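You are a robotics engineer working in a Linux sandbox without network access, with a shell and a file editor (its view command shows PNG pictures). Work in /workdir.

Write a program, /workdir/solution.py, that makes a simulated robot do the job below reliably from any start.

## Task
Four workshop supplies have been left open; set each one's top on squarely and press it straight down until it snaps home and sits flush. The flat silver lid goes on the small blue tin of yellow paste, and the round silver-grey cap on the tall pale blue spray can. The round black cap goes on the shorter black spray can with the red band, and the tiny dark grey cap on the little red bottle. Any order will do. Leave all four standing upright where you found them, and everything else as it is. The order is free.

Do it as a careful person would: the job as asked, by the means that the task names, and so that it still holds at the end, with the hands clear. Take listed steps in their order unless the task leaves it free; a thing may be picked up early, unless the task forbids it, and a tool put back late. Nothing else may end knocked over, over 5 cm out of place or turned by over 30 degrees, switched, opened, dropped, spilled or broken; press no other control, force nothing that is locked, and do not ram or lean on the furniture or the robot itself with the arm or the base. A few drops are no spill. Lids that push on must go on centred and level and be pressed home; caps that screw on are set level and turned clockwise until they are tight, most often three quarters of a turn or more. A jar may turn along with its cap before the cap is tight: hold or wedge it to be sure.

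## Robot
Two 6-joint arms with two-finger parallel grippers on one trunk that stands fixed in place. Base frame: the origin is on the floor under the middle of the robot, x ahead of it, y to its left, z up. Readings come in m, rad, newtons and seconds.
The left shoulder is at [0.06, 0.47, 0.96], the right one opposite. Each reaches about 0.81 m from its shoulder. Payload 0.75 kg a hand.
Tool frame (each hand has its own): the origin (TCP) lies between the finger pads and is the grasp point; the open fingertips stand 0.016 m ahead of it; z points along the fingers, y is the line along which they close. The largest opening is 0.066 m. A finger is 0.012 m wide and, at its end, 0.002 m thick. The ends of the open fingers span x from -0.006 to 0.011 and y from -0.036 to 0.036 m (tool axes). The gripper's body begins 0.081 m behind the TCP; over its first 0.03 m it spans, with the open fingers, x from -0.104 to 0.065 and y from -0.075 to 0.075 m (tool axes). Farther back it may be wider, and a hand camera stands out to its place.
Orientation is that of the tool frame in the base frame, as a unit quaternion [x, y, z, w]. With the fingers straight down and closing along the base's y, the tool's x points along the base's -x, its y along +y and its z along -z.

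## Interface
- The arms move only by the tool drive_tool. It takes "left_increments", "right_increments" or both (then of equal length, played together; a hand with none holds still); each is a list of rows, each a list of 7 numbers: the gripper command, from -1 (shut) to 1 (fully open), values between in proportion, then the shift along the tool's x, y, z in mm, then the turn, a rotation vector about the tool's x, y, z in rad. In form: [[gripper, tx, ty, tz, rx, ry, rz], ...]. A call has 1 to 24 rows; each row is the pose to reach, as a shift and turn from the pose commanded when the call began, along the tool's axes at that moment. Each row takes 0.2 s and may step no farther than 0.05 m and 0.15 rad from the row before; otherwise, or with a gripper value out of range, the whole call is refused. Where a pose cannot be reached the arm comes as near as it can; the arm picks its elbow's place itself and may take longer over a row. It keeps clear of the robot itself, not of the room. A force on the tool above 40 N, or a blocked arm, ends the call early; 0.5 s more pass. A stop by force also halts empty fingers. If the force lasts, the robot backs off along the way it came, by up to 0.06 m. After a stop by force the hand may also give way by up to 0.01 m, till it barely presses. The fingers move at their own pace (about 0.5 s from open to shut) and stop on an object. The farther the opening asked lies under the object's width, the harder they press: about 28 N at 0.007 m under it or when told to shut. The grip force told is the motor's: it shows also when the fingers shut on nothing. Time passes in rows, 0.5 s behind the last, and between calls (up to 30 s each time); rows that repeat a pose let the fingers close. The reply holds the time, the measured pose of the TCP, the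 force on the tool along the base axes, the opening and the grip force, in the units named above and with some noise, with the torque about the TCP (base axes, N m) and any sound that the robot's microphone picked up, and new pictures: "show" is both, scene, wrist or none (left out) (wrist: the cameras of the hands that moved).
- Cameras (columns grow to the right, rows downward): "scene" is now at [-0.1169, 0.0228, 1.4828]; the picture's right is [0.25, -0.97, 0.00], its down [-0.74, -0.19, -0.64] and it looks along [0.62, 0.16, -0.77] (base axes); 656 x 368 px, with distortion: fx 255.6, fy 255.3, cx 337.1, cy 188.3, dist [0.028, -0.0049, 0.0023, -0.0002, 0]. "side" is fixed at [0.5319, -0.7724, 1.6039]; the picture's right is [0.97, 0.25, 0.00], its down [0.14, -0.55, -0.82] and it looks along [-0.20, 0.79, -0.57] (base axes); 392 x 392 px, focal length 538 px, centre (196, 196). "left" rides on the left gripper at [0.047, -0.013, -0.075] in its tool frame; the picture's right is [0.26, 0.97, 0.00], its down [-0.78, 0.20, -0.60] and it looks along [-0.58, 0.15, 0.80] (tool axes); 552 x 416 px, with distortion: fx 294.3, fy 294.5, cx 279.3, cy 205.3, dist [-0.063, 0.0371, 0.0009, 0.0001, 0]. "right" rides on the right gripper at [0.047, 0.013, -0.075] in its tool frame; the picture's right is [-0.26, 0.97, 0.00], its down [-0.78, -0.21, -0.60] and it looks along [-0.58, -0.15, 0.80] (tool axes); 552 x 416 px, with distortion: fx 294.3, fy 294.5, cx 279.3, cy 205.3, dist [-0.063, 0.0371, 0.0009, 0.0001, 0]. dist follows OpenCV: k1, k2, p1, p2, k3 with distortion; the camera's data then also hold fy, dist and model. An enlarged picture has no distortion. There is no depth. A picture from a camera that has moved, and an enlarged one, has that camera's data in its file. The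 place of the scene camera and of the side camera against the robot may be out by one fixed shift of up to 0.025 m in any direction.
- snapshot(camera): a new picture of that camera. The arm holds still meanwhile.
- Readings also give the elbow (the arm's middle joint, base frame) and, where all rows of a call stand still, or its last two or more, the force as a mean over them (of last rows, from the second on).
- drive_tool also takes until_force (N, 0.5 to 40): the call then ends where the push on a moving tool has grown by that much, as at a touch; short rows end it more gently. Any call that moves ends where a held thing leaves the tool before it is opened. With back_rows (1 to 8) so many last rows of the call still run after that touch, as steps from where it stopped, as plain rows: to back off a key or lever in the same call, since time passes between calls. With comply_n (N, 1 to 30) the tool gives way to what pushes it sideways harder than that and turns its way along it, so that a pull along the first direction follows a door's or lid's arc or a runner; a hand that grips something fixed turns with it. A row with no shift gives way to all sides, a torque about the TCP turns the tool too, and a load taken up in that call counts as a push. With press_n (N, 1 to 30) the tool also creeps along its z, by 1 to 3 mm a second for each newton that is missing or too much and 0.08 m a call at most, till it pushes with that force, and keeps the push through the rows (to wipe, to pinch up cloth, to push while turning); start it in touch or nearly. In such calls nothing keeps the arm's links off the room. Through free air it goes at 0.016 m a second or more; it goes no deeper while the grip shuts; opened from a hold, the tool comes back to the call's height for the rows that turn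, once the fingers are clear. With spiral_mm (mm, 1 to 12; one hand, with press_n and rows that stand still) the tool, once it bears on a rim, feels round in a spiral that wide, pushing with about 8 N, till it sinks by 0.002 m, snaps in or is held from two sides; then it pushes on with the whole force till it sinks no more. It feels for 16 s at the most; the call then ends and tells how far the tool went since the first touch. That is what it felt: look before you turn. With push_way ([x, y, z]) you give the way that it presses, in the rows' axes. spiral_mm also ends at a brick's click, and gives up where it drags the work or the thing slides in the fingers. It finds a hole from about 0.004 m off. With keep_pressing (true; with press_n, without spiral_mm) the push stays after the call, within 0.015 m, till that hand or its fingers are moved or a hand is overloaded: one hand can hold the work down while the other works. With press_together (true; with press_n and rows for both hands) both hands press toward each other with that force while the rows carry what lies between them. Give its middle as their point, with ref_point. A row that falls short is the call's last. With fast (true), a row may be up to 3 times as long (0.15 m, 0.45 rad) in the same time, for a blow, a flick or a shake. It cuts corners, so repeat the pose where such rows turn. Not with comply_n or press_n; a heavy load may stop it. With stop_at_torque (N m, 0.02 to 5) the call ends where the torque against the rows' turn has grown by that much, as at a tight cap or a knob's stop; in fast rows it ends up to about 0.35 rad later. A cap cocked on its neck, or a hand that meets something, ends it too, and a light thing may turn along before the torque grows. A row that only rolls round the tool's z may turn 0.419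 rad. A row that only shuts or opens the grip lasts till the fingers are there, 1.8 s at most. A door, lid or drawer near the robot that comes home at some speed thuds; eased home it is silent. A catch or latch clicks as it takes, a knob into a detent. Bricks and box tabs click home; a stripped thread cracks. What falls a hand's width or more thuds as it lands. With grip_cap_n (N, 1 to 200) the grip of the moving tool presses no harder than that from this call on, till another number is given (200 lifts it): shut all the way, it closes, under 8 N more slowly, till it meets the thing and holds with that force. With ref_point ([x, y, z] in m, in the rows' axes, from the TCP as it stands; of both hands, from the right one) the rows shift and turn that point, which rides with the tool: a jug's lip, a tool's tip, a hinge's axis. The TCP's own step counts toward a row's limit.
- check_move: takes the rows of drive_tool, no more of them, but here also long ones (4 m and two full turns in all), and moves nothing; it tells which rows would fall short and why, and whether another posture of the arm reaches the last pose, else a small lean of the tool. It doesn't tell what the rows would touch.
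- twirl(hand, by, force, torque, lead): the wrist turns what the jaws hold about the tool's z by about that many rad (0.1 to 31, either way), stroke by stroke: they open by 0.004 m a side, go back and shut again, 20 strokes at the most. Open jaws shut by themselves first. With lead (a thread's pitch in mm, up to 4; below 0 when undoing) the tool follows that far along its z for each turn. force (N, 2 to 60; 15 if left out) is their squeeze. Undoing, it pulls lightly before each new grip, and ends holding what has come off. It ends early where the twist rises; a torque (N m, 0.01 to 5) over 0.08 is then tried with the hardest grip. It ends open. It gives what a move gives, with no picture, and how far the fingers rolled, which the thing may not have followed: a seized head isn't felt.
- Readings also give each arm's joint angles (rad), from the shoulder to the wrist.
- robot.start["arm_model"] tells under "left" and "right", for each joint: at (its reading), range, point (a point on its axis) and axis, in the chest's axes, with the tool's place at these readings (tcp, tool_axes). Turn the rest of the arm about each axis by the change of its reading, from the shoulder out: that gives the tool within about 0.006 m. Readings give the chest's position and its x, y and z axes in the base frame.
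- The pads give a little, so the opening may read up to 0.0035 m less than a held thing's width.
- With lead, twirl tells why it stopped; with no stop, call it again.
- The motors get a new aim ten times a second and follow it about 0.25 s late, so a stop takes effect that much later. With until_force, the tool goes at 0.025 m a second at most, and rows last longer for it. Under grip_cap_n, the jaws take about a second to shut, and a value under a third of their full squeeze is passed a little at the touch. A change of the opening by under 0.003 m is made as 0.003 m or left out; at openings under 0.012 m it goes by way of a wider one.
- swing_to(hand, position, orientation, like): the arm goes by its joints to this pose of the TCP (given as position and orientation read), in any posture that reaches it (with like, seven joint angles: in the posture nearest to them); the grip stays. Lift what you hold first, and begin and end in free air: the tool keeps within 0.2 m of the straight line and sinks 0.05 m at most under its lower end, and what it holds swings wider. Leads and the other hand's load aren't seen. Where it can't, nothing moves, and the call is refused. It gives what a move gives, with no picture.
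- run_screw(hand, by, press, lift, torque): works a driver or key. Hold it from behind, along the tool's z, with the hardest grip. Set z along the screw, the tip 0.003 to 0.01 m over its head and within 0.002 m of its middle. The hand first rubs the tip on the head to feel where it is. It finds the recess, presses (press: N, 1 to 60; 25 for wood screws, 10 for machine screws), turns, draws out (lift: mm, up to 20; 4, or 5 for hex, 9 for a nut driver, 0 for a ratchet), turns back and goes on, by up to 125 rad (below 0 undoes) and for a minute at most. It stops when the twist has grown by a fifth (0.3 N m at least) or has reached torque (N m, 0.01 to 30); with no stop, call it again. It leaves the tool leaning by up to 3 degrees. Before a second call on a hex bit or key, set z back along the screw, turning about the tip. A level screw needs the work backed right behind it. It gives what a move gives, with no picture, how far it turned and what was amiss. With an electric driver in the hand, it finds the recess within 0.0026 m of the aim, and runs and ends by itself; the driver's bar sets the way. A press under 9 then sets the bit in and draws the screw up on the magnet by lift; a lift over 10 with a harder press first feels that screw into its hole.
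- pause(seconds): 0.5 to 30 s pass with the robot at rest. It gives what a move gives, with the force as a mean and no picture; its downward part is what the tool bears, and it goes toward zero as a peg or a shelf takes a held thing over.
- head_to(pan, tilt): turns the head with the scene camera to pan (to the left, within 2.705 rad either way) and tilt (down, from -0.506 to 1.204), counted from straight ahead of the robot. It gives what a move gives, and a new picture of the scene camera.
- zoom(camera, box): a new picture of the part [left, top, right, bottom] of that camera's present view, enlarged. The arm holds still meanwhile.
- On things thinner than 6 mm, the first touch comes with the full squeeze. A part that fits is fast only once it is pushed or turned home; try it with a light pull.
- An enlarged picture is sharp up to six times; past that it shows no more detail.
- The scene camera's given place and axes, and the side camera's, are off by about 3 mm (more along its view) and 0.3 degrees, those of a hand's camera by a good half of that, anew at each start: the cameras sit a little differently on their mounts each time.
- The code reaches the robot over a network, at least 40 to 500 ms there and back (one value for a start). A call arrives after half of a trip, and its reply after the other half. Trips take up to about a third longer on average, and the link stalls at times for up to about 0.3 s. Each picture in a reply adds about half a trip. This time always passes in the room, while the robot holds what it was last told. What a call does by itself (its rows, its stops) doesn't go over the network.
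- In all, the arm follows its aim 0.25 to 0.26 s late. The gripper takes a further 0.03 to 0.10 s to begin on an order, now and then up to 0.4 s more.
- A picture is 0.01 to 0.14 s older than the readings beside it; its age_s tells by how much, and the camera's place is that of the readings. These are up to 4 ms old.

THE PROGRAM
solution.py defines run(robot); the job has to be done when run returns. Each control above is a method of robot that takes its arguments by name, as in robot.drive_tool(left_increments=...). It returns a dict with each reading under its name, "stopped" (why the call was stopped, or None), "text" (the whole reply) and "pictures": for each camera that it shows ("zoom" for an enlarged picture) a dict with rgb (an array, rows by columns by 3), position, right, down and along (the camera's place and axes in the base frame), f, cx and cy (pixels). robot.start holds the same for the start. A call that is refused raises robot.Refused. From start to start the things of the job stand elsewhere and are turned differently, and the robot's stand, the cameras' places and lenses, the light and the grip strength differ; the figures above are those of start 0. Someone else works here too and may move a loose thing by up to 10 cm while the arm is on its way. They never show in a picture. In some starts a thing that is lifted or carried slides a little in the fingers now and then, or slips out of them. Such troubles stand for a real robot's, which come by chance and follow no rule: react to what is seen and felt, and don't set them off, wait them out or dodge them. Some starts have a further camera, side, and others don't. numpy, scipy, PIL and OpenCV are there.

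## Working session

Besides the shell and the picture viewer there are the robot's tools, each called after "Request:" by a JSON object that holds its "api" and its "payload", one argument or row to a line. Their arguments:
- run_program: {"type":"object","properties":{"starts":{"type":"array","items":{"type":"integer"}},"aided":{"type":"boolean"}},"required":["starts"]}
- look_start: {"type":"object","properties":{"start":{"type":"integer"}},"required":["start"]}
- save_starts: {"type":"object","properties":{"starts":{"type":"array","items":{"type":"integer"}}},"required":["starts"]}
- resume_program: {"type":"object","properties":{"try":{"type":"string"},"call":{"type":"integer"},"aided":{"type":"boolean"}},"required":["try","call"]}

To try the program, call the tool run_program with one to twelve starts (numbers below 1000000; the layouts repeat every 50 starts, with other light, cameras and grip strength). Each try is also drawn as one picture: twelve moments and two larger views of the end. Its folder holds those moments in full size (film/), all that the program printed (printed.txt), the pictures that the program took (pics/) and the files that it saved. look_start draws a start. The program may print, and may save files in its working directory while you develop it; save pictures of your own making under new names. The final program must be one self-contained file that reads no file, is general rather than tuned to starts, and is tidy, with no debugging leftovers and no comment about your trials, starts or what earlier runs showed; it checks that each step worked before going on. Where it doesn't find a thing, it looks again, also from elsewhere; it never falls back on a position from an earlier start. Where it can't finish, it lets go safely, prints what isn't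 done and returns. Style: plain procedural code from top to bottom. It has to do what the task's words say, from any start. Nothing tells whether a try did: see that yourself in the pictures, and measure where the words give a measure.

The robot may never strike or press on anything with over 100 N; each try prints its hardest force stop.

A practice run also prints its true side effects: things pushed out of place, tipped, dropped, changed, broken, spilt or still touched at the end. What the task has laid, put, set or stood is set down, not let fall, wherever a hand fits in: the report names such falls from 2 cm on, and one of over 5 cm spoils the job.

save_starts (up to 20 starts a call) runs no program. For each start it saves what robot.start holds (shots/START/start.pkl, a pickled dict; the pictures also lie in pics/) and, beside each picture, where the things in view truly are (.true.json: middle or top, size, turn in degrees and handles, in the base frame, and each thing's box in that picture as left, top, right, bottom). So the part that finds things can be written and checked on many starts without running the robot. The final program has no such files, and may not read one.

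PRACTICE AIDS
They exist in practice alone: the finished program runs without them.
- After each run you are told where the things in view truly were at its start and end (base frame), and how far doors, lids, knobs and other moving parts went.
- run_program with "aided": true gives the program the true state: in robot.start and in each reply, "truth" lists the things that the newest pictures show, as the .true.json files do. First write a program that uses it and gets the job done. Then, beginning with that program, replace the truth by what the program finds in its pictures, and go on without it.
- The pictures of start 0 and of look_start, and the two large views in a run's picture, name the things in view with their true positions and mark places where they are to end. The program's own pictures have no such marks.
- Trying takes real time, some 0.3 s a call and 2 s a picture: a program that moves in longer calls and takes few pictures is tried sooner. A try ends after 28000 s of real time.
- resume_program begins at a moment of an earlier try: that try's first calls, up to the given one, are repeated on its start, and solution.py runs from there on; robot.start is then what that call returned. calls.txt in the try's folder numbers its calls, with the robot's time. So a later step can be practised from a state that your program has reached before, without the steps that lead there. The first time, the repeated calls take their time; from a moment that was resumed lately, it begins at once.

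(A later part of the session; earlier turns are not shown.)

View /workdir/v/scenes0.png

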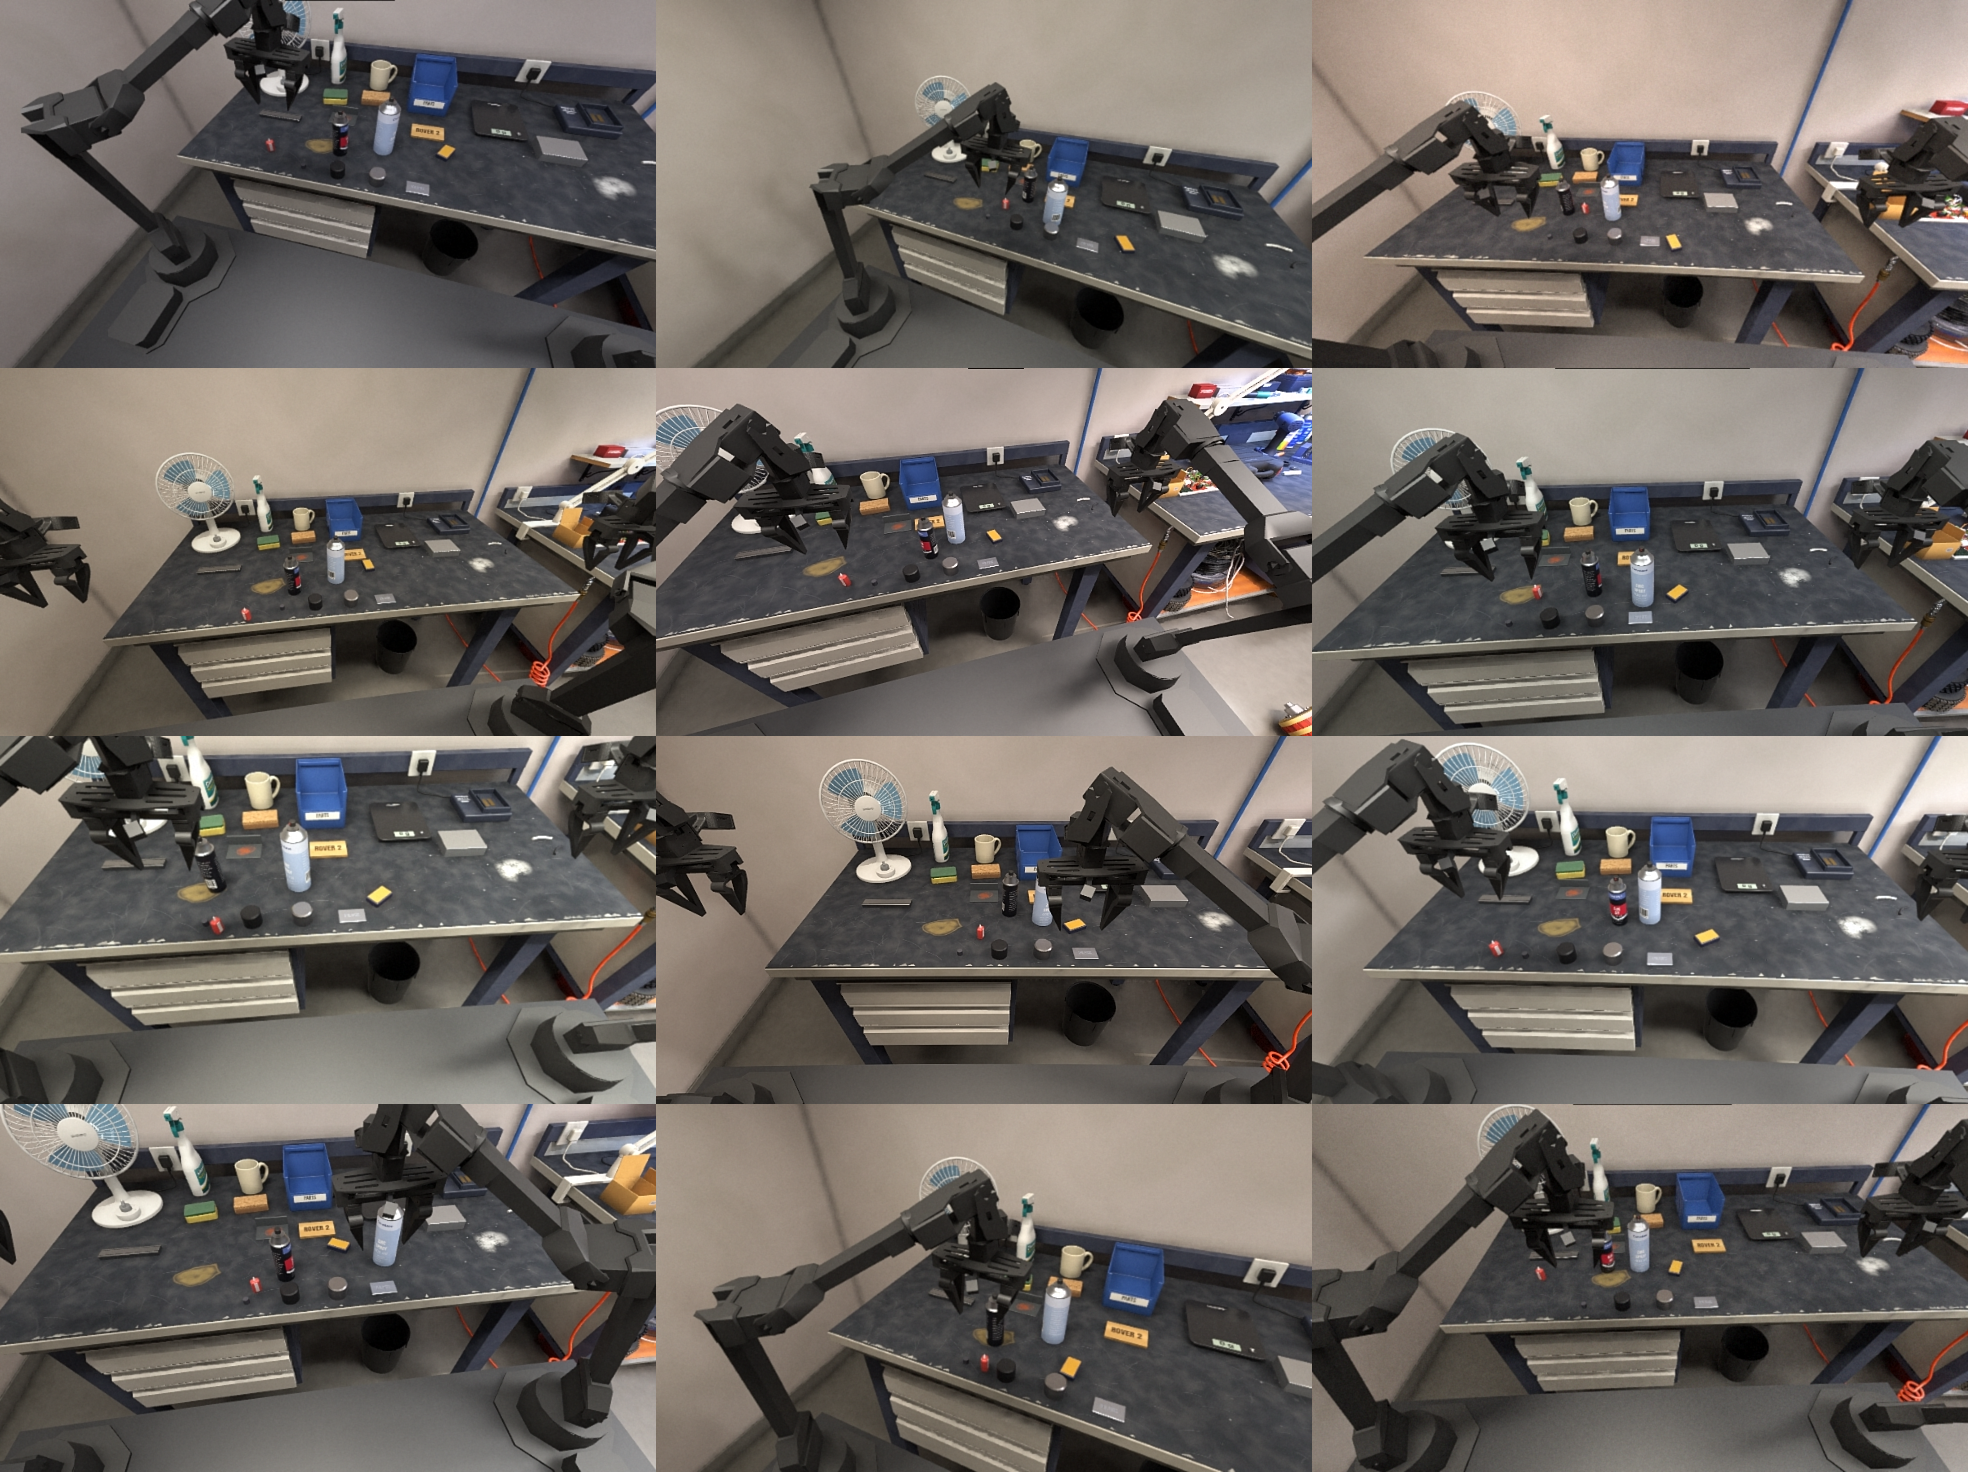

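```bash
cd /workdir; cat > tab.py <<'E'
import json,glob,pickle,numpy as np
N=['flux tin lid','zinc spray can cap','glue activator can cap','threadlock cap','flux tin','zinc spray can','glue activator can','threadlock bottle']
for s in range(30):
    th={}
    for c in ['scene','side','left','right']:
        try: j=json.load(open(f'shots/{s}/pics/000_{c}.true.json'))
        except: continue
        for t in j['things']: th[t['name']]=t
    st=pickle.load(open(f'shots/{s}/start.pkl','rb'))
    print(s,len(st['pictures']),int(st['pictures']['scene']['f']),' '.join(('%4d,%4d'%(th[n]['centre'][0]*1000,th[n]['centre'][1]*1000) if n in th else '   -     ') for n in N), th['flux tin']['yaw'] if 'flux tin' in th else '')
E
python3 tab.py
cat > solution.py <<'E'
import numpy as np, pickle
def run(robot):
    s=robot.start
    r=robot.head_to(pan=0.1,tilt=0.78)
    print(r['text'])
    p=r['pictures']['scene']
    def proj(p,X):
        d=np.array(X)-p['position']; z=d@p['along']
        return p['cx']+p['f']*(d@p['right'])/z, p['cy']+p['f']*(d@p['down'])/z
    print([ (t['name'],t['centre']) for t in r['truth']])
    out=[]
    for X,w in [((0.5,0.1,0.95),110),((0.545,0.05,1.0),55),((0.4,0.22,0.92),55),((0.45,0.407,0.92),55),((0.5,-0.12,0.92),55)]:
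        u,v=proj(p,X)
        z=robot.zoom(camera='scene',box=[int(u-w),int(v-w*.56),int(u+w),int(v+w*.56)])
        q=z['pictures']['zoom']
        print({a:(b if a!='rgb' else b.shape) for a,b in q.items()}, z['time_s'])
    p=s['pictures']['side']
    for X,w in [((0.52,0.1,1.03),40),((0.45,0.407,0.92),33),((0.57,-0.15,0.92),33),((0.4,0.1,0.92),40),((0.4,-0.07,0.9),33)]:
        u,v=proj(p,X)
        z=robot.zoom(camera='side',box=[int(u-w),int(v-w),int(u+w),int(v+w)])
        q=z['pictures']['zoom']
        print({a:(b if a!='rgb' else b.shape) for a,b in q.items()}, z['time_s'])
    z=robot.zoom(camera='left',box=[290,140,382,210])
    q=z['pictures']['zoom']
    print({a:(b if a!='rgb' else b.shape) for a,b in q.items()}, z['time_s'])
    print(z.keys(), z['text'])
E
```

```text
0 4 255    -       400,  48  400, 168  400, 278  570,-150  545,  50  497, 185  449, 407 -27.0
1 4 232  466, -60  466,  60  466, 180  466, 290  507,-168  537,  68  626, 180  541, 248 22.0
2 4 226  447,  40  447, 160  447, 280  447, 390  437, -40  573, 191  587, 371  588, 303 19.0
3 4 232    -         -         -         -       633,-241  575,-102  527,  53  421, 197 -175.0
4 4 249  450,-161  450, -41  450,  79  450, 189  571,-213  602, -80  538,  15  468, 269 13.0
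5 4 277  400,  -5  400, 115  400, 235  400, 345  481,-118  468, -15  511, 131  500, 294 -48.0
6 4 310  400, -82  400,  38  400, 158  400, 268  456,-159  524,  47  527, 262  376, 233 -50.0
7 4 286  450,-267  450,-147  450, -27  450,  83  559,-260  596,-165  634, -63  517,  27 114.0
8 4 293  400,   7  400, 127  400, 247  400, 357  475,-122  562,  38  546, 126  407, 431 118.0
9 4 295  400,-191  400, -71  400,  49  400, 159  578, -98  508,-218  478,  59  436, 134 58.0
10 4 313  400, -24  400,  96  400, 216  400, 326  477,  76  580, 147  500, 288  398, 272 172.0
11 4 268  400,-180  400, -60  400,  60  400, 170  547,-109  570,   8  561, 114  522, 316 161.0
12 4 230  400,-204  400, -84  400,  36  400, 146  420,-334  561,-120  558, 114  457, 201 -2.0
13 4 227  450,-157  450, -37  450,  83  450, 193  447,-274  560, -14  607, 143  538, 250 82.0
14 4 283  450,-141  450, -21  450,  99  450, 209  633,-246  587, -57  650, 162  466, 357 -1.0
15 4 241  400, -76  400,  44  400, 164  400, 274  372,-147  561,   5  472, 263  615, 319 82.0
16 4 230    -       400,  90  400, 210  400, 320  434,-131  587,  97  477, 266  407, 462 -26.0
17 4 302  465,-160  465, -40  465,  80  465, 190  641,-258  579,  -2  578, 105  579, 244 86.0
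18 4 311  450, -41  450,  79  450, 199  450, 309  526, -94  576,  24  593, 170  627, 230 177.0
19 4 303  400,-175  400, -55  400,  65  400, 175  556,-207  529, -14  556,  77  487, 109 48.0
20 4 276    -       500,   9  500, 129  500, 239  694,-187  623, -16  664, 155  474, 306 -121.0
21 4 261    -       400,  86  400, 206  400, 316  549,-122  493, 106  557, 240  397, 422 -110.0
22 4 257  450,-144  450, -24  450,  96  450, 206  593,-211  605, -29  576, 134  498, 346 -72.0
23 4 307  400,-281  400,-161  400, -41  400,  69  445,-371  512,-165  595,-108  363, 176 -2.0
24 4 307  509,-110  509,  10  509, 130  509, 240  511,-221  607,  -4  587,  88  710, 318 15.0
25 4 254    -       450,  13  450, 133  450, 243  555,-167  650,  67  610, 223  543, 404 1.0
26 4 303  400,-155  400, -35  400,  85  400, 195  578,-172  516, -34  555, 176  542, 276 46.0
27 4 297  460,-160  460, -40  460,  80  460, 190  603,-245  598,  68  600, 215  588, 303 -6.0
28 4 247  450,-221  450,-101  450,  19  450, 129  513,-260  668,-167  526,  95  446,  93 132.0
29 4 238  400,-280  400,-160  400, -40  400,  70  490,-259  531, -83  472,  37  453, 172 -115.0
```

Request:
{"api": "run_program", "payload": {
  "starts": [0],
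  "aided": true
}}

```text
start 0: the program crashed; ended at 2 s after 2 calls; force stops 0; side effects: none; picture: runs/003_start0/film.png
truly, at the start (base frame, m): flux tin middle [0.57, -0.15, 0.908], turned -27.0 degrees; zinc spray can middle [0.545, 0.05, 0.988], turned -21.0 degrees; glue activator can middle [0.497, 0.185, 0.972], turned -1.0 degrees; threadlock bottle middle [0.449, 0.407, 0.925], turned -53.0 degrees; glue activator can button middle [0.497, 0.185, 1.053], slid to -0.0 (shut 0.0, open 0.003); threadlock cap middle [0.4, 0.278, 0.907], turned -90.0 degrees; glue activator can cap middle [0.4, 0.168, 0.919], turned -90.0 degrees; zinc spray can button middle [0.545, 0.05, 1.086], slid to -0.0 (shut 0.0, open 0.003); zinc spray can cap middle [0.4, 0.048, 0.919], turned -90.0 degrees; aluminium block middle [0.66, -0.49, 0.915], turned -90.0 degrees
truly, at the end (base frame, m): flux tin middle [0.57, -0.15, 0.908], turned -27.0 degrees; zinc spray can middle [0.545, 0.05, 0.988], turned -21.0 degrees; glue activator can middle [0.497, 0.185, 0.972], turned -1.0 degrees; threadlock bottle middle [0.449, 0.407, 0.925], turned -53.0 degrees; glue activator can button middle [0.497, 0.185, 1.053], slid to -0.0 (shut 0.0, open 0.003); threadlock cap middle [0.4, 0.278, 0.907], turned -90.0 degrees; glue activator can cap middle [0.4, 0.168, 0.919], turned -90.0 degrees; zinc spray can button middle [0.545, 0.05, 1.086], slid to -0.0 (shut 0.0, open 0.003); zinc spray can cap middle [0.4, 0.048, 0.919], turned -90.0 degrees; aluminium block middle [0.66, -0.49, 0.915], turned -90.0 degrees
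truly, parts that move: glue activator can button slides from 0 (shut) to 3 (open) mm: -0 at the start, -0 to -0 on the way, -0 at the end; zinc spray can button slides from 0 (shut) to 3 (open) mm: -0 at the start, -0 to -0 on the way, -0 at the end
time_s: 1.2
left_position: [0.3115, 0.2797, 1.1846]
left_orientation: [0.0, 1.0, 0.003, -0.004]
left_force: [-5.6, 4.8, -7.7]
left_ft_torque: [-0.23, -0.23, -0.01]
left_finger_gap: 0.0659
left_finger_force: 0.0
left_joint angles: [0.648, -0.054, 0.0, 1.208, 0.002, 2.0, 0.646]
left_elbow: [0.095, 0.444, 1.2631]
right_position: [0.3005, -0.4697, 1.1588]
right_orientation: [-0.001, 1.0, 0.001, -0.003]
right_force: [-1.6, 2.1, -2.0]
right_ft_torque: [-0.09, -0.32, -0.07]
right_finger_gap: 0.0659
right_finger_force: 0.0
right_joint angles: [0.0, -0.335, 0.0, 1.583, 0.002, 1.901, -0.003]
right_elbow: [0.0171, -0.4701, 1.2631]
chest position: [0.0001, 0.0, 0.9601]
chest axes: [[1.0, 0.0, 0.0], [0.0, 1.0, 0.0], [0.0, 0.0, 1.0]]
head pan, tilt: [0.101, 0.782]
[('flux tin', [0.57, -0.15, 0.908]), ('zinc spray can', [0.545, 0.05, 0.988]), ('glue activator can', [0.497, 0.185, 0.972]), ('threadlock bottle', [0.449, 0.407, 0.925]), ('glue activator can button', [0.497, 0.185, 1.053]), ('threadlock cap', [0.4, 0.278, 0.907]), ('glue activator can cap', [0.4, 0.168, 0.919]), ('zinc spray can button', [0.545, 0.05, 1.086]), ('zinc spray can cap', [0.4, 0.048, 0.919]), ('aluminium block', [0.66, -0.49, 0.915])]
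Traceback (most recent call last):
  File "solution.py", line 16, in run
    print({a:(b if a!='rgb' else b.shape) for a,b in q.items()}, z['time_s'])
                                                                 ~^^^^^^^^^^
KeyError: 'time_s'
```

```bash
cd /workdir; sed -i "s/, z\['time_s'\]//; /print(r\['text'\])/d; /print(\[ (t/d" solution.py
```

```text
(no output)
```

Request:
{"api": "run_program", "payload": {
  "starts": [0],
  "aided": true
}}

```text
start 0: the program ran to its end; ended at 5 s after 12 calls; force stops 0; side effects: none; picture: runs/004_start0/film.png
truly, at the start (base frame, m): flux tin middle [0.57, -0.15, 0.908], turned -27.0 degrees; zinc spray can middle [0.545, 0.05, 0.988], turned -21.0 degrees; glue activator can middle [0.497, 0.185, 0.972], turned -1.0 degrees; threadlock bottle middle [0.449, 0.407, 0.925], turned -53.0 degrees; glue activator can button middle [0.497, 0.185, 1.053], slid to -0.0 (shut 0.0, open 0.003); threadlock cap middle [0.4, 0.278, 0.907], turned -90.0 degrees; glue activator can cap middle [0.4, 0.168, 0.919], turned -90.0 degrees; zinc spray can button middle [0.545, 0.05, 1.086], slid to -0.0 (shut 0.0, open 0.003); zinc spray can cap middle [0.4, 0.048, 0.919], turned -90.0 degrees; aluminium block middle [0.66, -0.49, 0.915], turned -90.0 degrees
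truly, at the end (base frame, m): flux tin middle [0.57, -0.15, 0.908], turned -27.0 degrees; zinc spray can middle [0.545, 0.05, 0.988], turned -21.0 degrees; glue activator can middle [0.497, 0.185, 0.972], turned -1.0 degrees; threadlock bottle middle [0.449, 0.407, 0.925], turned -53.0 degrees; glue activator can button middle [0.497, 0.185, 1.053], slid to -0.0 (shut 0.0, open 0.003); threadlock cap middle [0.4, 0.278, 0.907], turned -90.0 degrees; glue activator can cap middle [0.4, 0.168, 0.919], turned -90.0 degrees; zinc spray can button middle [0.545, 0.05, 1.086], slid to -0.0 (shut 0.0, open 0.003); zinc spray can cap middle [0.4, 0.048, 0.919], turned -90.0 degrees; aluminium block middle [0.66, -0.49, 0.915], turned -90.0 degrees
truly, parts that move: glue activator can button slides from 0 (shut) to 3 (open) mm: -0 at the start, -0 to -0 on the way, -0 at the end; zinc spray can button slides from 0 (shut) to 3 (open) mm: -0 at the start, -0 to -0 on the way, -0 at the end
s': 0.027, 'rgb': (373, 656, 3)}
{'position': array([-0.1083,  0.01  ,  1.4917]), 'right': array([ 0.1005, -0.9949,  0.    ]), 'down': array([-0.7014, -0.0709, -0.7092]), 'along': array([ 0.7056,  0.0713, -0.705 ]), 'f': 1531.2, 'cx': 638.5, 'cy': 122.5, 'age_s': 0.047, 'rgb': (373, 656, 3)}
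{'position': array([-0.1083,  0.01  ,  1.4917]), 'right': array([ 0.1005, -0.9949,  0.    ]), 'down': array([-0.7014, -0.0709, -0.7092]), 'along': array([ 0.7056,  0.0713, -0.705 ]), 'f': 1544.9, 'cx': 958.1, 'cy': 215.6, 'age_s': 0.033, 'rgb': (373, 656, 3)}
{'position': array([-0.1083,  0.01  ,  1.4917]), 'right': array([ 0.1005, -0.9949,  0.    ]), 'down': array([-0.7014, -0.0709, -0.7092]), 'along': array([ 0.7056,  0.0713, -0.705 ]), 'f': 1531.2, 'cx': -23.3, 'cy': 212.2, 'age_s': 0.029, 'rgb': (373, 656, 3)}
{'position': array([ 0.5319, -0.7724,  1.6039]), 'right': array([0.9687, 0.2481, 0.    ]), 'down': array([ 0.1419, -0.554 , -0.8203]), 'along': array([-0.2035,  0.7947, -0.5719]), 'f': 2638.7, 'cx': -328.3, 'cy': 235.2, 'age_s': 0.031, 'rgb': (392, 392, 3)}
{'position': array([ 0.5319, -0.7724,  1.6039]), 'right': array([0.9687, 0.2481, 0.    ]), 'down': array([ 0.1419, -0.554 , -0.8203]), 'along': array([-0.2035,  0.7947, -0.5719]), 'f': 3198.4, 'cx': -308.8, 'cy': 445.5, 'age_s': 0.05, 'rgb': (392, 392, 3)}
{'position': array([ 0.5319, -0.7724,  1.6039]), 'right': array([0.9687, 0.2481, 0.    ]), 'down': array([ 0.1419, -0.554 , -0.8203]), 'along': array([-0.2035,  0.7947, -0.5719]), 'f': 3198.4, 'cx': -498.9, 'cy': -605.8, 'age_s': 0.027, 'rgb': (392, 392, 3)}
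{'position': array([ 0.5319, -0.7724,  1.6039]), 'right': array([0.9687, 0.2481, 0.    ]), 'down': array([ 0.1419, -0.554 , -0.8203]), 'along': array([-0.2035,  0.7947, -0.5719]), 'f': 2638.7, 'cx': -9.8, 'cy': 58.8, 'age_s': 0.036, 'rgb': (392, 392, 3)}
{'position': array([ 0.5319, -0.7724,  1.6039]), 'right': array([0.9687, 0.2481, 0.    ]), 'down': array([ 0.1419, -0.554 , -0.8203]), 'along': array([-0.2035,  0.7947, -0.5719]), 'f': 3198.4, 'cx': 47.5, 'cy': -350.4, 'age_s': 0.022, 'rgb': (392, 392, 3)}
{'position': array([0.265 , 0.2672, 1.2613]), 'right': array([-0.2549,  0.9669,  0.0071]), 'down': array([0.7804, 0.2013, 0.5918]), 'along': array([ 0.5709,  0.1565, -0.806 ]), 'f': 1737.4, 'cx': -62.0, 'cy': 389.4, 'age_s': 0.038, 'rgb': (417, 552, 3)}
dict_keys(['stopped', 'text', '5.90 times; it has an f, cx and cy of its own', 'truth', 'pictures']) 5.90 times; it has an f, cx and cy of its own
```

```bash
cd /workdir; ls runs/004_start0 runs/004_start0/pics | head -70 | tr '\n' ' '; cat runs/004_start0/calls.txt; cat > mont.py <<'E'
import sys
from PIL import Image, ImageDraw
def mont(out,files,cols=3,w=None,label=True):
    ims=[Image.open(f).convert('RGB') for f in files]
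    if w: ims=[i.resize((w,int(i.height*w/i.width)),Image.LANCZOS) for i in ims]
    W=max(i.width for i in ims);H=max(i.height for i in ims)
    M=Image.new('RGB',(W*cols,H*((len(ims)+cols-1)//cols)))
    for k,i in enumerate(ims):
        if label: ImageDraw.Draw(i).text((2,2),'/'.join(files[k].split('/')[-3:])[-36:],fill=(255,255,0))
        M.paste(i,((k%cols)*W,(k//cols)*H))
    M.save(out)
if __name__=='__main__':
    mont(sys.argv[1],sys.argv[4:],int(sys.argv[2]),int(sys.argv[3]) or None)
E
python3 mont.py v/a.png 3 0 $(ls runs/004_start0/pics/*zoom*.png | head -5); python3 mont.py v/b.png 3 0 $(ls runs/004_start0/pics/*zoom*.png | tail -6)
```

```text
runs/004_start0: calls.txt film film.png pics printed.txt solution.py  runs/004_start0/pics: 000_left.json 000_left.png 000_right.json 000_right.png 000_scene.json 000_scene.png 000_side.json 000_side.png 001_scene.json 001_scene.png 002_zoom.json 002_zoom.png 003_zoom.json 003_zoom.png 004_zoom.json 004_zoom.png 005_zoom.json 005_zoom.png 006_zoom.json 006_zoom.png 007_zoom.json 007_zoom.png 008_zoom.json 008_zoom.png 009_zoom.json 009_zoom.png 010_zoom.json 010_zoom.png 011_zoom.json 011_zoom.png 012_zoom.json 012_zoom.png 1 1.2 s head_to
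2 1.6 s zoom
3 1.9 s zoom
4 2.2 s zoom
5 2.5 s zoom
6 2.9 s zoom
7 3.2 s zoom
8 3.5 s zoom
9 3.8 s zoom
10 4.1 s zoom
11 4.4 s zoom
12 4.8 s zoom
```

View /workdir/v/a.png

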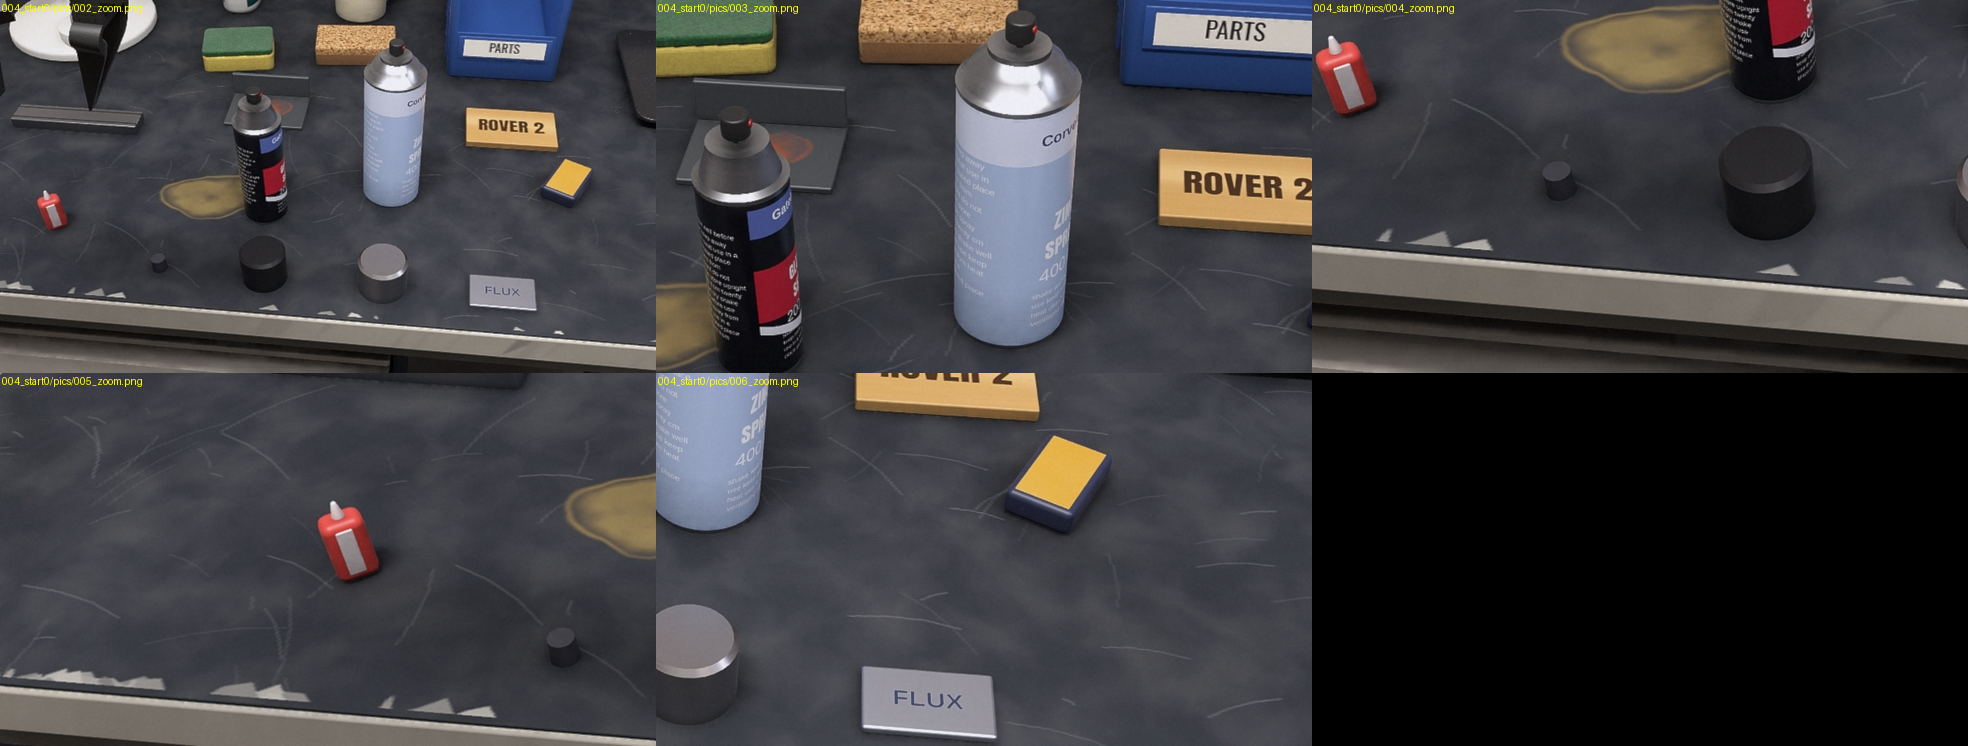

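View /workdir/v/b.png

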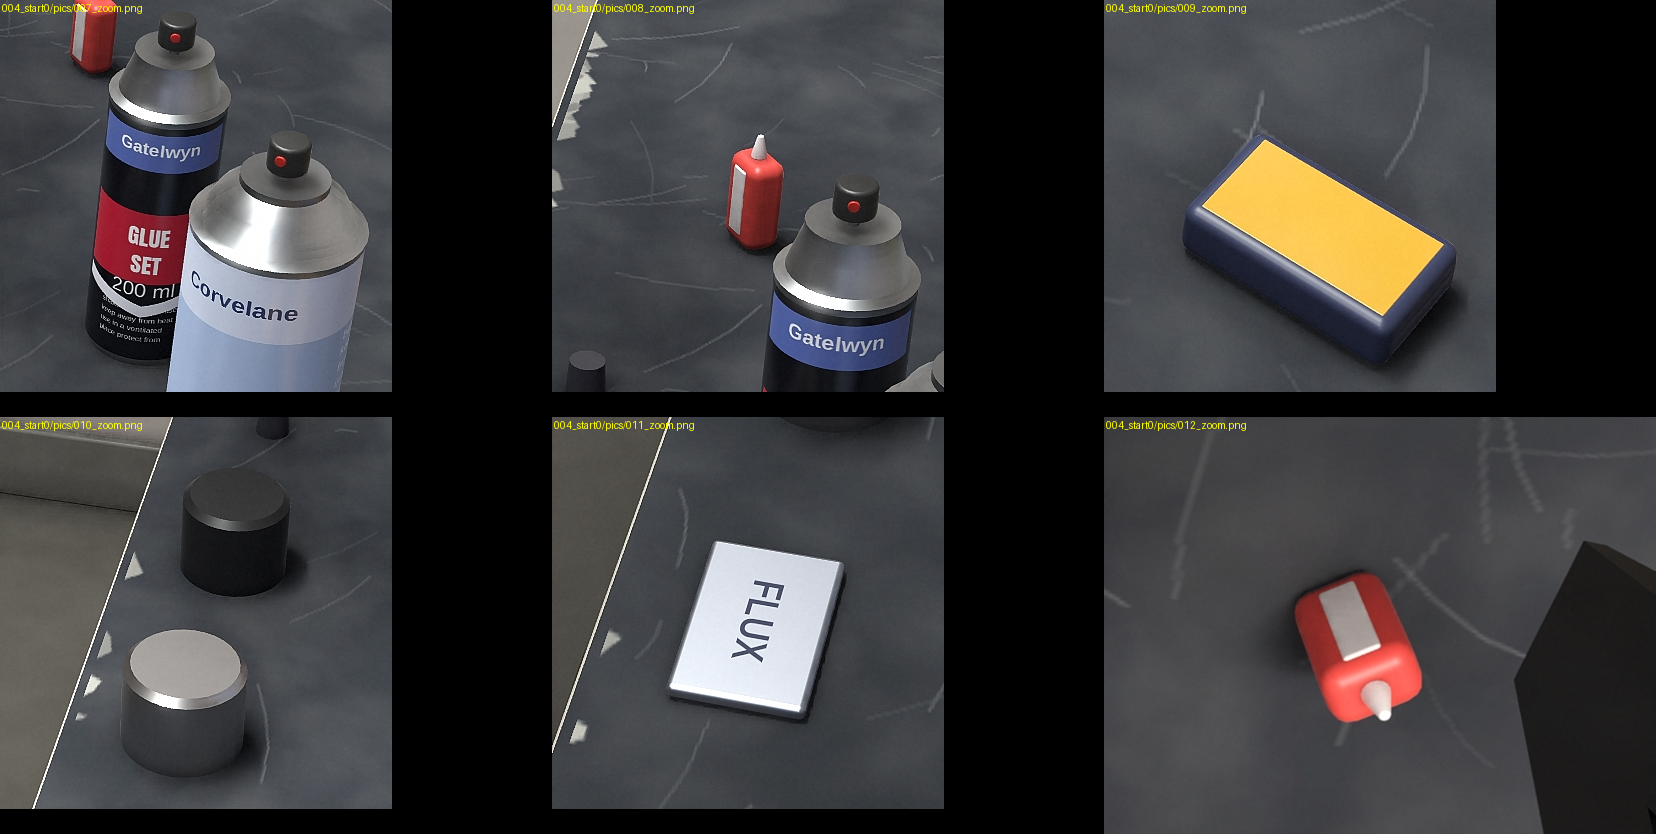

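```bash
cd /workdir; cat > dev.py <<'E'
import numpy as np, pickle, cv2, json
from scipy.spatial.transform import Rotation as Rot
np.set_printoptions(precision=4,suppress=True,linewidth=170)
def unit(v): v=np.asarray(v,float); return v/np.linalg.norm(v,axis=-1,keepdims=True)
def rv(v): return Rot.from_rotvec(v).as_matrix()
def lg(R): return Rot.from_matrix(R).as_rotvec()
def pose(R,p):
    T=np.eye(4);T[:3,:3]=R;T[:3,3]=p;return T
inv=np.linalg.inv
def read(r,h): return pose(Rot.from_quat(r[h+'_orientation']).as_matrix(),r[h+'_position'])
def toolR(head,pitch,flip=False):
    "fingers lean by pitch toward heading"
    R=rv([0,0,head])@rv([0,-pitch,0])@np.diag([-1.,1,-1])
    return R@np.diag([-1.,-1,1]) if flip else R
def fk(model,q,chest=(0,0,0.96)):
    T=np.eye(4)
    for a,p,d in zip(model['axis'],model['point'],np.array(q)-model['at']):
        if np.any(a):
            R=rv(unit(a)*d); T=T@pose(R,np.array(p)-R@p)
    T=T@pose(np.array(model['tool_axes']).T,model['tcp'])
    T[:3,3]+=chest
    return T
class Arm:
    def __init__(s,robot,h,r=None):
        s.robot=robot;s.h=h;s.r=r or robot.start;s.cmd=read(s.r,h);s.g=1.0;s.log=[]
    def rows(s,Ts,**kw):
        for i in range(0,len(Ts),24):
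            rows=[]
            for T in Ts[i:i+24]:
                D=inv(s.cmd)@T
                rows.append([float(s.g)]+[float(x) for x in D[:3,3]*1000]+[float(x) for x in lg(D[:3,:3])])
            s.r=s.robot.drive_tool(**{s.h+'_increments':rows},**kw)
            s.cmd=Ts[i:i+24][-1].copy()
            if s.r['stopped']:
                print('STOP',s.r['stopped']); s.cmd=s.T; break
        return s.r
    def go(s,T,step=0.03,turn=0.1,hold=0,**kw):
        A=s.cmd; w=lg(A[:3,:3].T@T[:3,:3]); d=T[:3,3]-A[:3,3]
        n=int(max(1,np.ceil(np.linalg.norm(d)/step),np.ceil(np.linalg.norm(w)/turn)))
        return s.rows([pose(A[:3,:3]@rv(w*k/n),A[:3,3]+d*k/n) for k in range(1,n+1)]+[T]*hold,**kw)
    @property
    def T(s): return read(s.r,s.h)
    @property
    def q(s): return np.array(s.r[s.h+'_joint angles'])
    @property
    def F(s): return np.array(s.r[s.h+'_force'])
    def err(s,T): return (T[:3,3]-s.T[:3,3])*1000, np.degrees(lg(T[:3,:3]@s.T[:3,:3].T))
    def settle(s,T,n=3,gain=1.0,verbose=False):
        for i in range(n):
            C=pose(rv(gain*lg(T[:3,:3]@s.T[:3,:3].T))@s.cmd[:3,:3], s.cmd[:3,3]+gain*(T[:3,3]-s.T[:3,3]))
            s.go(C,hold=1)
            if verbose: print('  settle',*s.err(T),s.F)
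def camT(p): return pose(np.array([p['right'],p['down'],p['along']]).T,p['position'])
def proj(p,X,T=None):
    T=camT(p) if T is None else T
    c=(np.asarray(X,float)-T[:3,3])@T[:3,:3]
    x=c[...,0]/c[...,2];y=c[...,1]/c[...,2]
    if 'dist' in p:
        k1,k2,p1,p2,k3=p['dist'];r2=x*x+y*y;g=1+r2*(k1+r2*(k2+r2*k3))
        x,y=x*g+2*p1*x*y+p2*(r2+2*x*x),y*g+p1*(r2+2*y*y)+2*p2*x*y
    return np.stack([p['cx']+p['f']*x,p['cy']+p.get('fy',p['f'])*y],-1)
def zoom(robot,cam,p,X,k):
    h,w=p['rgb'].shape[:2];u,v=proj(p,X);a=w/k/2;b=h/k/2
    u=np.clip(u,a,w-a);v=np.clip(v,b,h-b)
    return robot.zoom(camera=cam,box=[int(round(x)) for x in (u-a,v-b,u+a,v+b)])['pictures']['zoom']
def loadpic(f):
    p=json.load(open(f[:-4]+'.json')); p={k:(np.array(v) if isinstance(v,list) else v) for k,v in p.items()}
    p['rgb']=cv2.imread(f)[:,:,::-1].copy(); return p
E
cat > solution.py <<'E'
import sys; sys.path.insert(0,'/workdir')
from dev import *
def run(robot):
    A=Arm(robot,'left')
    r=robot.head_to(pan=0.55,tilt=0.35); p=r['pictures']['scene']
    C=np.array([0.3,0.27,1.3]); v=unit(C-p['position']); z=unit(np.cross(v,[0,0,1]))
    P=C+z*0.1
    up=np.cross(z,v)
    out=[]
    for ang in [0,45,90,-45,-90]:
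        x=rv(z*np.radians(ang))@(-up)
        R=np.array([x,np.cross(z,x),z]).T
        T=pose(R,P)
        A.go(T,hold=2); print(ang,*A.err(T),A.q)
        A.settle(T,3,verbose=True)
        if ang==0: print(A.r['text'])
        q=zoom(robot,'scene',p,C,2.6)
        out.append((ang,A.T,A.q,q))
        if ang==0:
            A.g=-1; A.go(A.cmd,hold=4,show='wrist'); q=zoom(robot,'scene',p,C+z*0.08,6); out.append((ang,A.T,A.q,q)); A.g=1; A.go(A.cmd,hold=4,show='wrist')
    pickle.dump(out,open('shape.pkl','wb'))
E
```

```text
(no output)
```

Request:
{"api": "run_program", "payload": {
  "starts": [0]
}}

```text
start 0: the program ran to its end; ended at 45 s after 30 calls; force stops 0; side effects: none; picture: runs/005_start0/film.png
truly, at the start (base frame, m): flux tin middle [0.57, -0.15, 0.908], turned -27.0 degrees; zinc spray can middle [0.545, 0.05, 0.988], turned -21.0 degrees; glue activator can middle [0.497, 0.185, 0.972], turned -1.0 degrees; threadlock bottle middle [0.449, 0.407, 0.925], turned -53.0 degrees; glue activator can button middle [0.497, 0.185, 1.053], slid to -0.0 (shut 0.0, open 0.003); threadlock cap middle [0.4, 0.278, 0.907], turned -90.0 degrees; glue activator can cap middle [0.4, 0.168, 0.919], turned -90.0 degrees; zinc spray can button middle [0.545, 0.05, 1.086], slid to -0.0 (shut 0.0, open 0.003); zinc spray can cap middle [0.4, 0.048, 0.919], turned -90.0 degrees; aluminium block middle [0.66, -0.49, 0.915], turned -90.0 degrees
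truly, at the end (base frame, m): flux tin middle [0.57, -0.15, 0.908], turned -27.0 degrees; zinc spray can middle [0.545, 0.05, 0.988], turned -21.0 degrees; glue activator can middle [0.497, 0.185, 0.972], turned -1.0 degrees; threadlock bottle middle [0.449, 0.407, 0.925], turned -53.0 degrees; glue activator can button middle [0.497, 0.185, 1.053], slid to -0.0 (shut 0.0, open 0.003); zinc spray can button middle [0.545, 0.05, 1.086], slid to -0.0 (shut 0.0, open 0.003); glue activator can cap middle [0.4, 0.168, 0.919], turned -90.0 degrees; zinc spray can cap middle [0.4, 0.048, 0.919], turned -90.0 degrees; threadlock cap middle [0.4, 0.278, 0.907], turned -90.0 degrees; aluminium block middle [0.66, -0.49, 0.915], turned -90.0 degrees
truly, parts that move: glue activator can button slides from 0 (shut) to 3 (open) mm: -0 at the start, -0 to -0 on the way, -0 at the end; zinc spray can button slides from 0 (shut) to 3 (open) mm: -0 at the start, -0 to -0 on the way, -0 at the end
[ 5.0272 -1.184  -6.7   ] [0.2016 0.8019 0.327 ] [ 0.522 -0.447  0.     1.855  1.346  0.599 -0.826]
  settle [-0.7728 -0.084  -0.5   ] [0.0817 0.0019 0.0156] [-0.2 -0.4  5.6]
  settle [-1.3728 -0.084   2.1   ] [-0.0583 -0.3039 -0.0778] [2.7 1.6 7.3]
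  settle [-1.3728  0.016   2.2   ] [-0.0008 -0.247  -0.0532] [1.8 0.9 3. ]
time_s: 9.5
left_position: [0.347, 0.181, 1.2978]
left_orientation: [0.213, 0.675, -0.502, 0.497]
left_force: [1.8, 0.9, 3.0]
left_ft_torque: [-0.02, 0.04, -0.26]
left_finger_gap: 0.0659
left_finger_force: 0.0
left_joint angles: [0.518, -0.435, 0.0, 1.868, 1.36, 0.593, -0.838]
left_elbow: [-0.0031, 0.5061, 1.2572]
right_position: [0.3004, -0.4698, 1.1589]
right_orientation: [-0.001, 1.0, 0.001, -0.003]
right_force: [-0.3, 0.2, -1.8]
right_ft_torque: [-0.04, -0.16, -0.02]
right_finger_gap: 0.0659
right_finger_force: 0.1
right_joint angles: [-0.002, -0.335, 0.0, 1.581, 0.002, 1.902, -0.003]
right_elbow: [0.0171, -0.4701, 1.2631]
left joints allow a turn about the tool's z of: [2.094, -3.84]
chest position: [0.0001, 0.0, 0.9601]
chest axes: [[1.0, 0.0, 0.0], [0.0, 1.0, 0.0], [0.0, 0.0, 1.0]]
head pan, tilt: [0.552, 0.351]
45 [-1.8728 -0.184   3.9   ] [-0.2396 -0.5762 -0.1837] [ 0.518 -0.433  0.     1.869  1.349  0.593 -1.609]
  settle [-0.5728  0.516   2.3   ] [-0.0888  0.0249  0.2441] [ 2.6 -3.  -0.4]
  settle [-1.2728  0.416   2.5   ] [-0.3548 -0.3038 -0.2503] [ 0.2  2.1 -7.8]
  settle [-0.0728  0.716   0.3   ] [0.0791 0.0162 0.3093] [ 0.4  0.5 -9. ]
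90 [-0.3728 -0.184   0.6   ] [-0.0278 -0.0403  0.2178] [ 0.517 -0.435  0.     1.862  1.354  0.599 -2.402]
  settle [-0.7728  0.516   0.6   ] [-0.059   0.0132 -0.2063] [ 8.4 -1.5  8.1]
  settle [-0.8728  0.616   1.8   ] [-0.3216 -0.07   -0.3216] [ 9.5 -1.9  4.9]
  settle [0.1272 0.716  1.1   ] [-0.0998 -0.0776  0.2183] [ 4.3 -5.   2.8]
-45 [-0.2728 -0.284   0.6   ] [-0.0806  0.4451  0.0096] [ 0.517 -0.436  0.     1.868  1.367  0.595 -0.066]
  settle [-0.6728 -0.584   2.2   ] [ 0.0257 -0.6254 -0.092 ] [ 0.9 -1.2 -1.3]
  settle [0.1272 0.216  1.8   ] [-0.2794 -0.0972 -0.0555] [3.  0.9 0.2]
  settle [0.2272 0.316  1.6   ] [-0.161  -0.246  -0.0305] [-2.7  4.2 -7.5]
-90 [ 0.3272 -0.084   0.    ] [-0.1411  0.5999  0.0284] [ 0.52  -0.436  0.     1.866  1.361  0.595  0.724]
  settle [ 0.1272 -0.684   0.8   ] [ 0.0921 -0.5369  0.2081] [ 0.4 -2.1  1.1]
  settle [-0.3728  0.316   1.2   ] [-0.0136 -0.3394 -0.3782] [-0.1 -0.2 -0.3]
  settle [0.6272 0.016  0.6   ] [-0.0278 -0.0403  0.2178] [-3.2  0.1 -2.2]
```

```bash
cd /workdir; ls runs/005_start0 runs/005_start0/pics | tr '\n' ' '; cat > t1.py <<'E'
from dev import *
import glob
f=glob.glob('runs/005_start0/**/shape.pkl',recursive=True)+glob.glob('shape.pkl'); print(f)
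out=pickle.load(open(f[0],'rb'))
ims=[]
for ang,T,q,p in out:
    im=(255*(p['rgb']/255.)**0.6).astype(np.uint8)[:,:,::-1].copy()
    im=cv2.resize(im,None,fx=1.5,fy=1.5,interpolation=cv2.INTER_CUBIC)
    def L(a,b,c):
        u=proj(p,np.array([a,b])@T[:3,:3].T+T[:3,3])*1.5
        cv2.line(im,tuple(np.int32(u[0])),tuple(np.int32(u[1])),c,1)
    if abs(ang)!=45:
        ax=np.array([1,0,0]) if ang==0 else np.array([0,1,0])
        for z in np.arange(-0.2,0.021,0.02): L(-.1*ax+[0,0,z],.1*ax+[0,0,z],(0,0,255) if abs(z)<1e-6 else (0,200,0))
        for x in np.arange(-.1,.101,.02): L(x*ax+[0,0,-.2],x*ax+[0,0,.02],(0,0,255) if abs(x)<1e-6 else (0,200,0) if x>0 else (255,100,0))
    ims.append(im[:555])
cv2.imwrite('v/a.png',np.vstack([np.hstack(ims[0:2]),np.hstack([ims[3],ims[4]])]))
E
python3 t1.py
```

```text
runs/005_start0: calls.txt film film.png pics printed.txt shape.pkl solution.py  runs/005_start0/pics: 000_left.json 000_left.png 000_right.json 000_right.png 000_scene.json 000_scene.png 000_side.json 000_side.png 001_scene.json 001_scene.png 007_zoom.json 007_zoom.png 008_left.json 008_left.png 009_zoom.json 009_zoom.png 010_left.json 010_left.png 017_zoom.json 017_zoom.png 023_zoom.json 023_zoom.png 030_zoom.json 030_zoom.png 036_zoom.json 036_zoom.png ['runs/005_start0/shape.pkl']
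```

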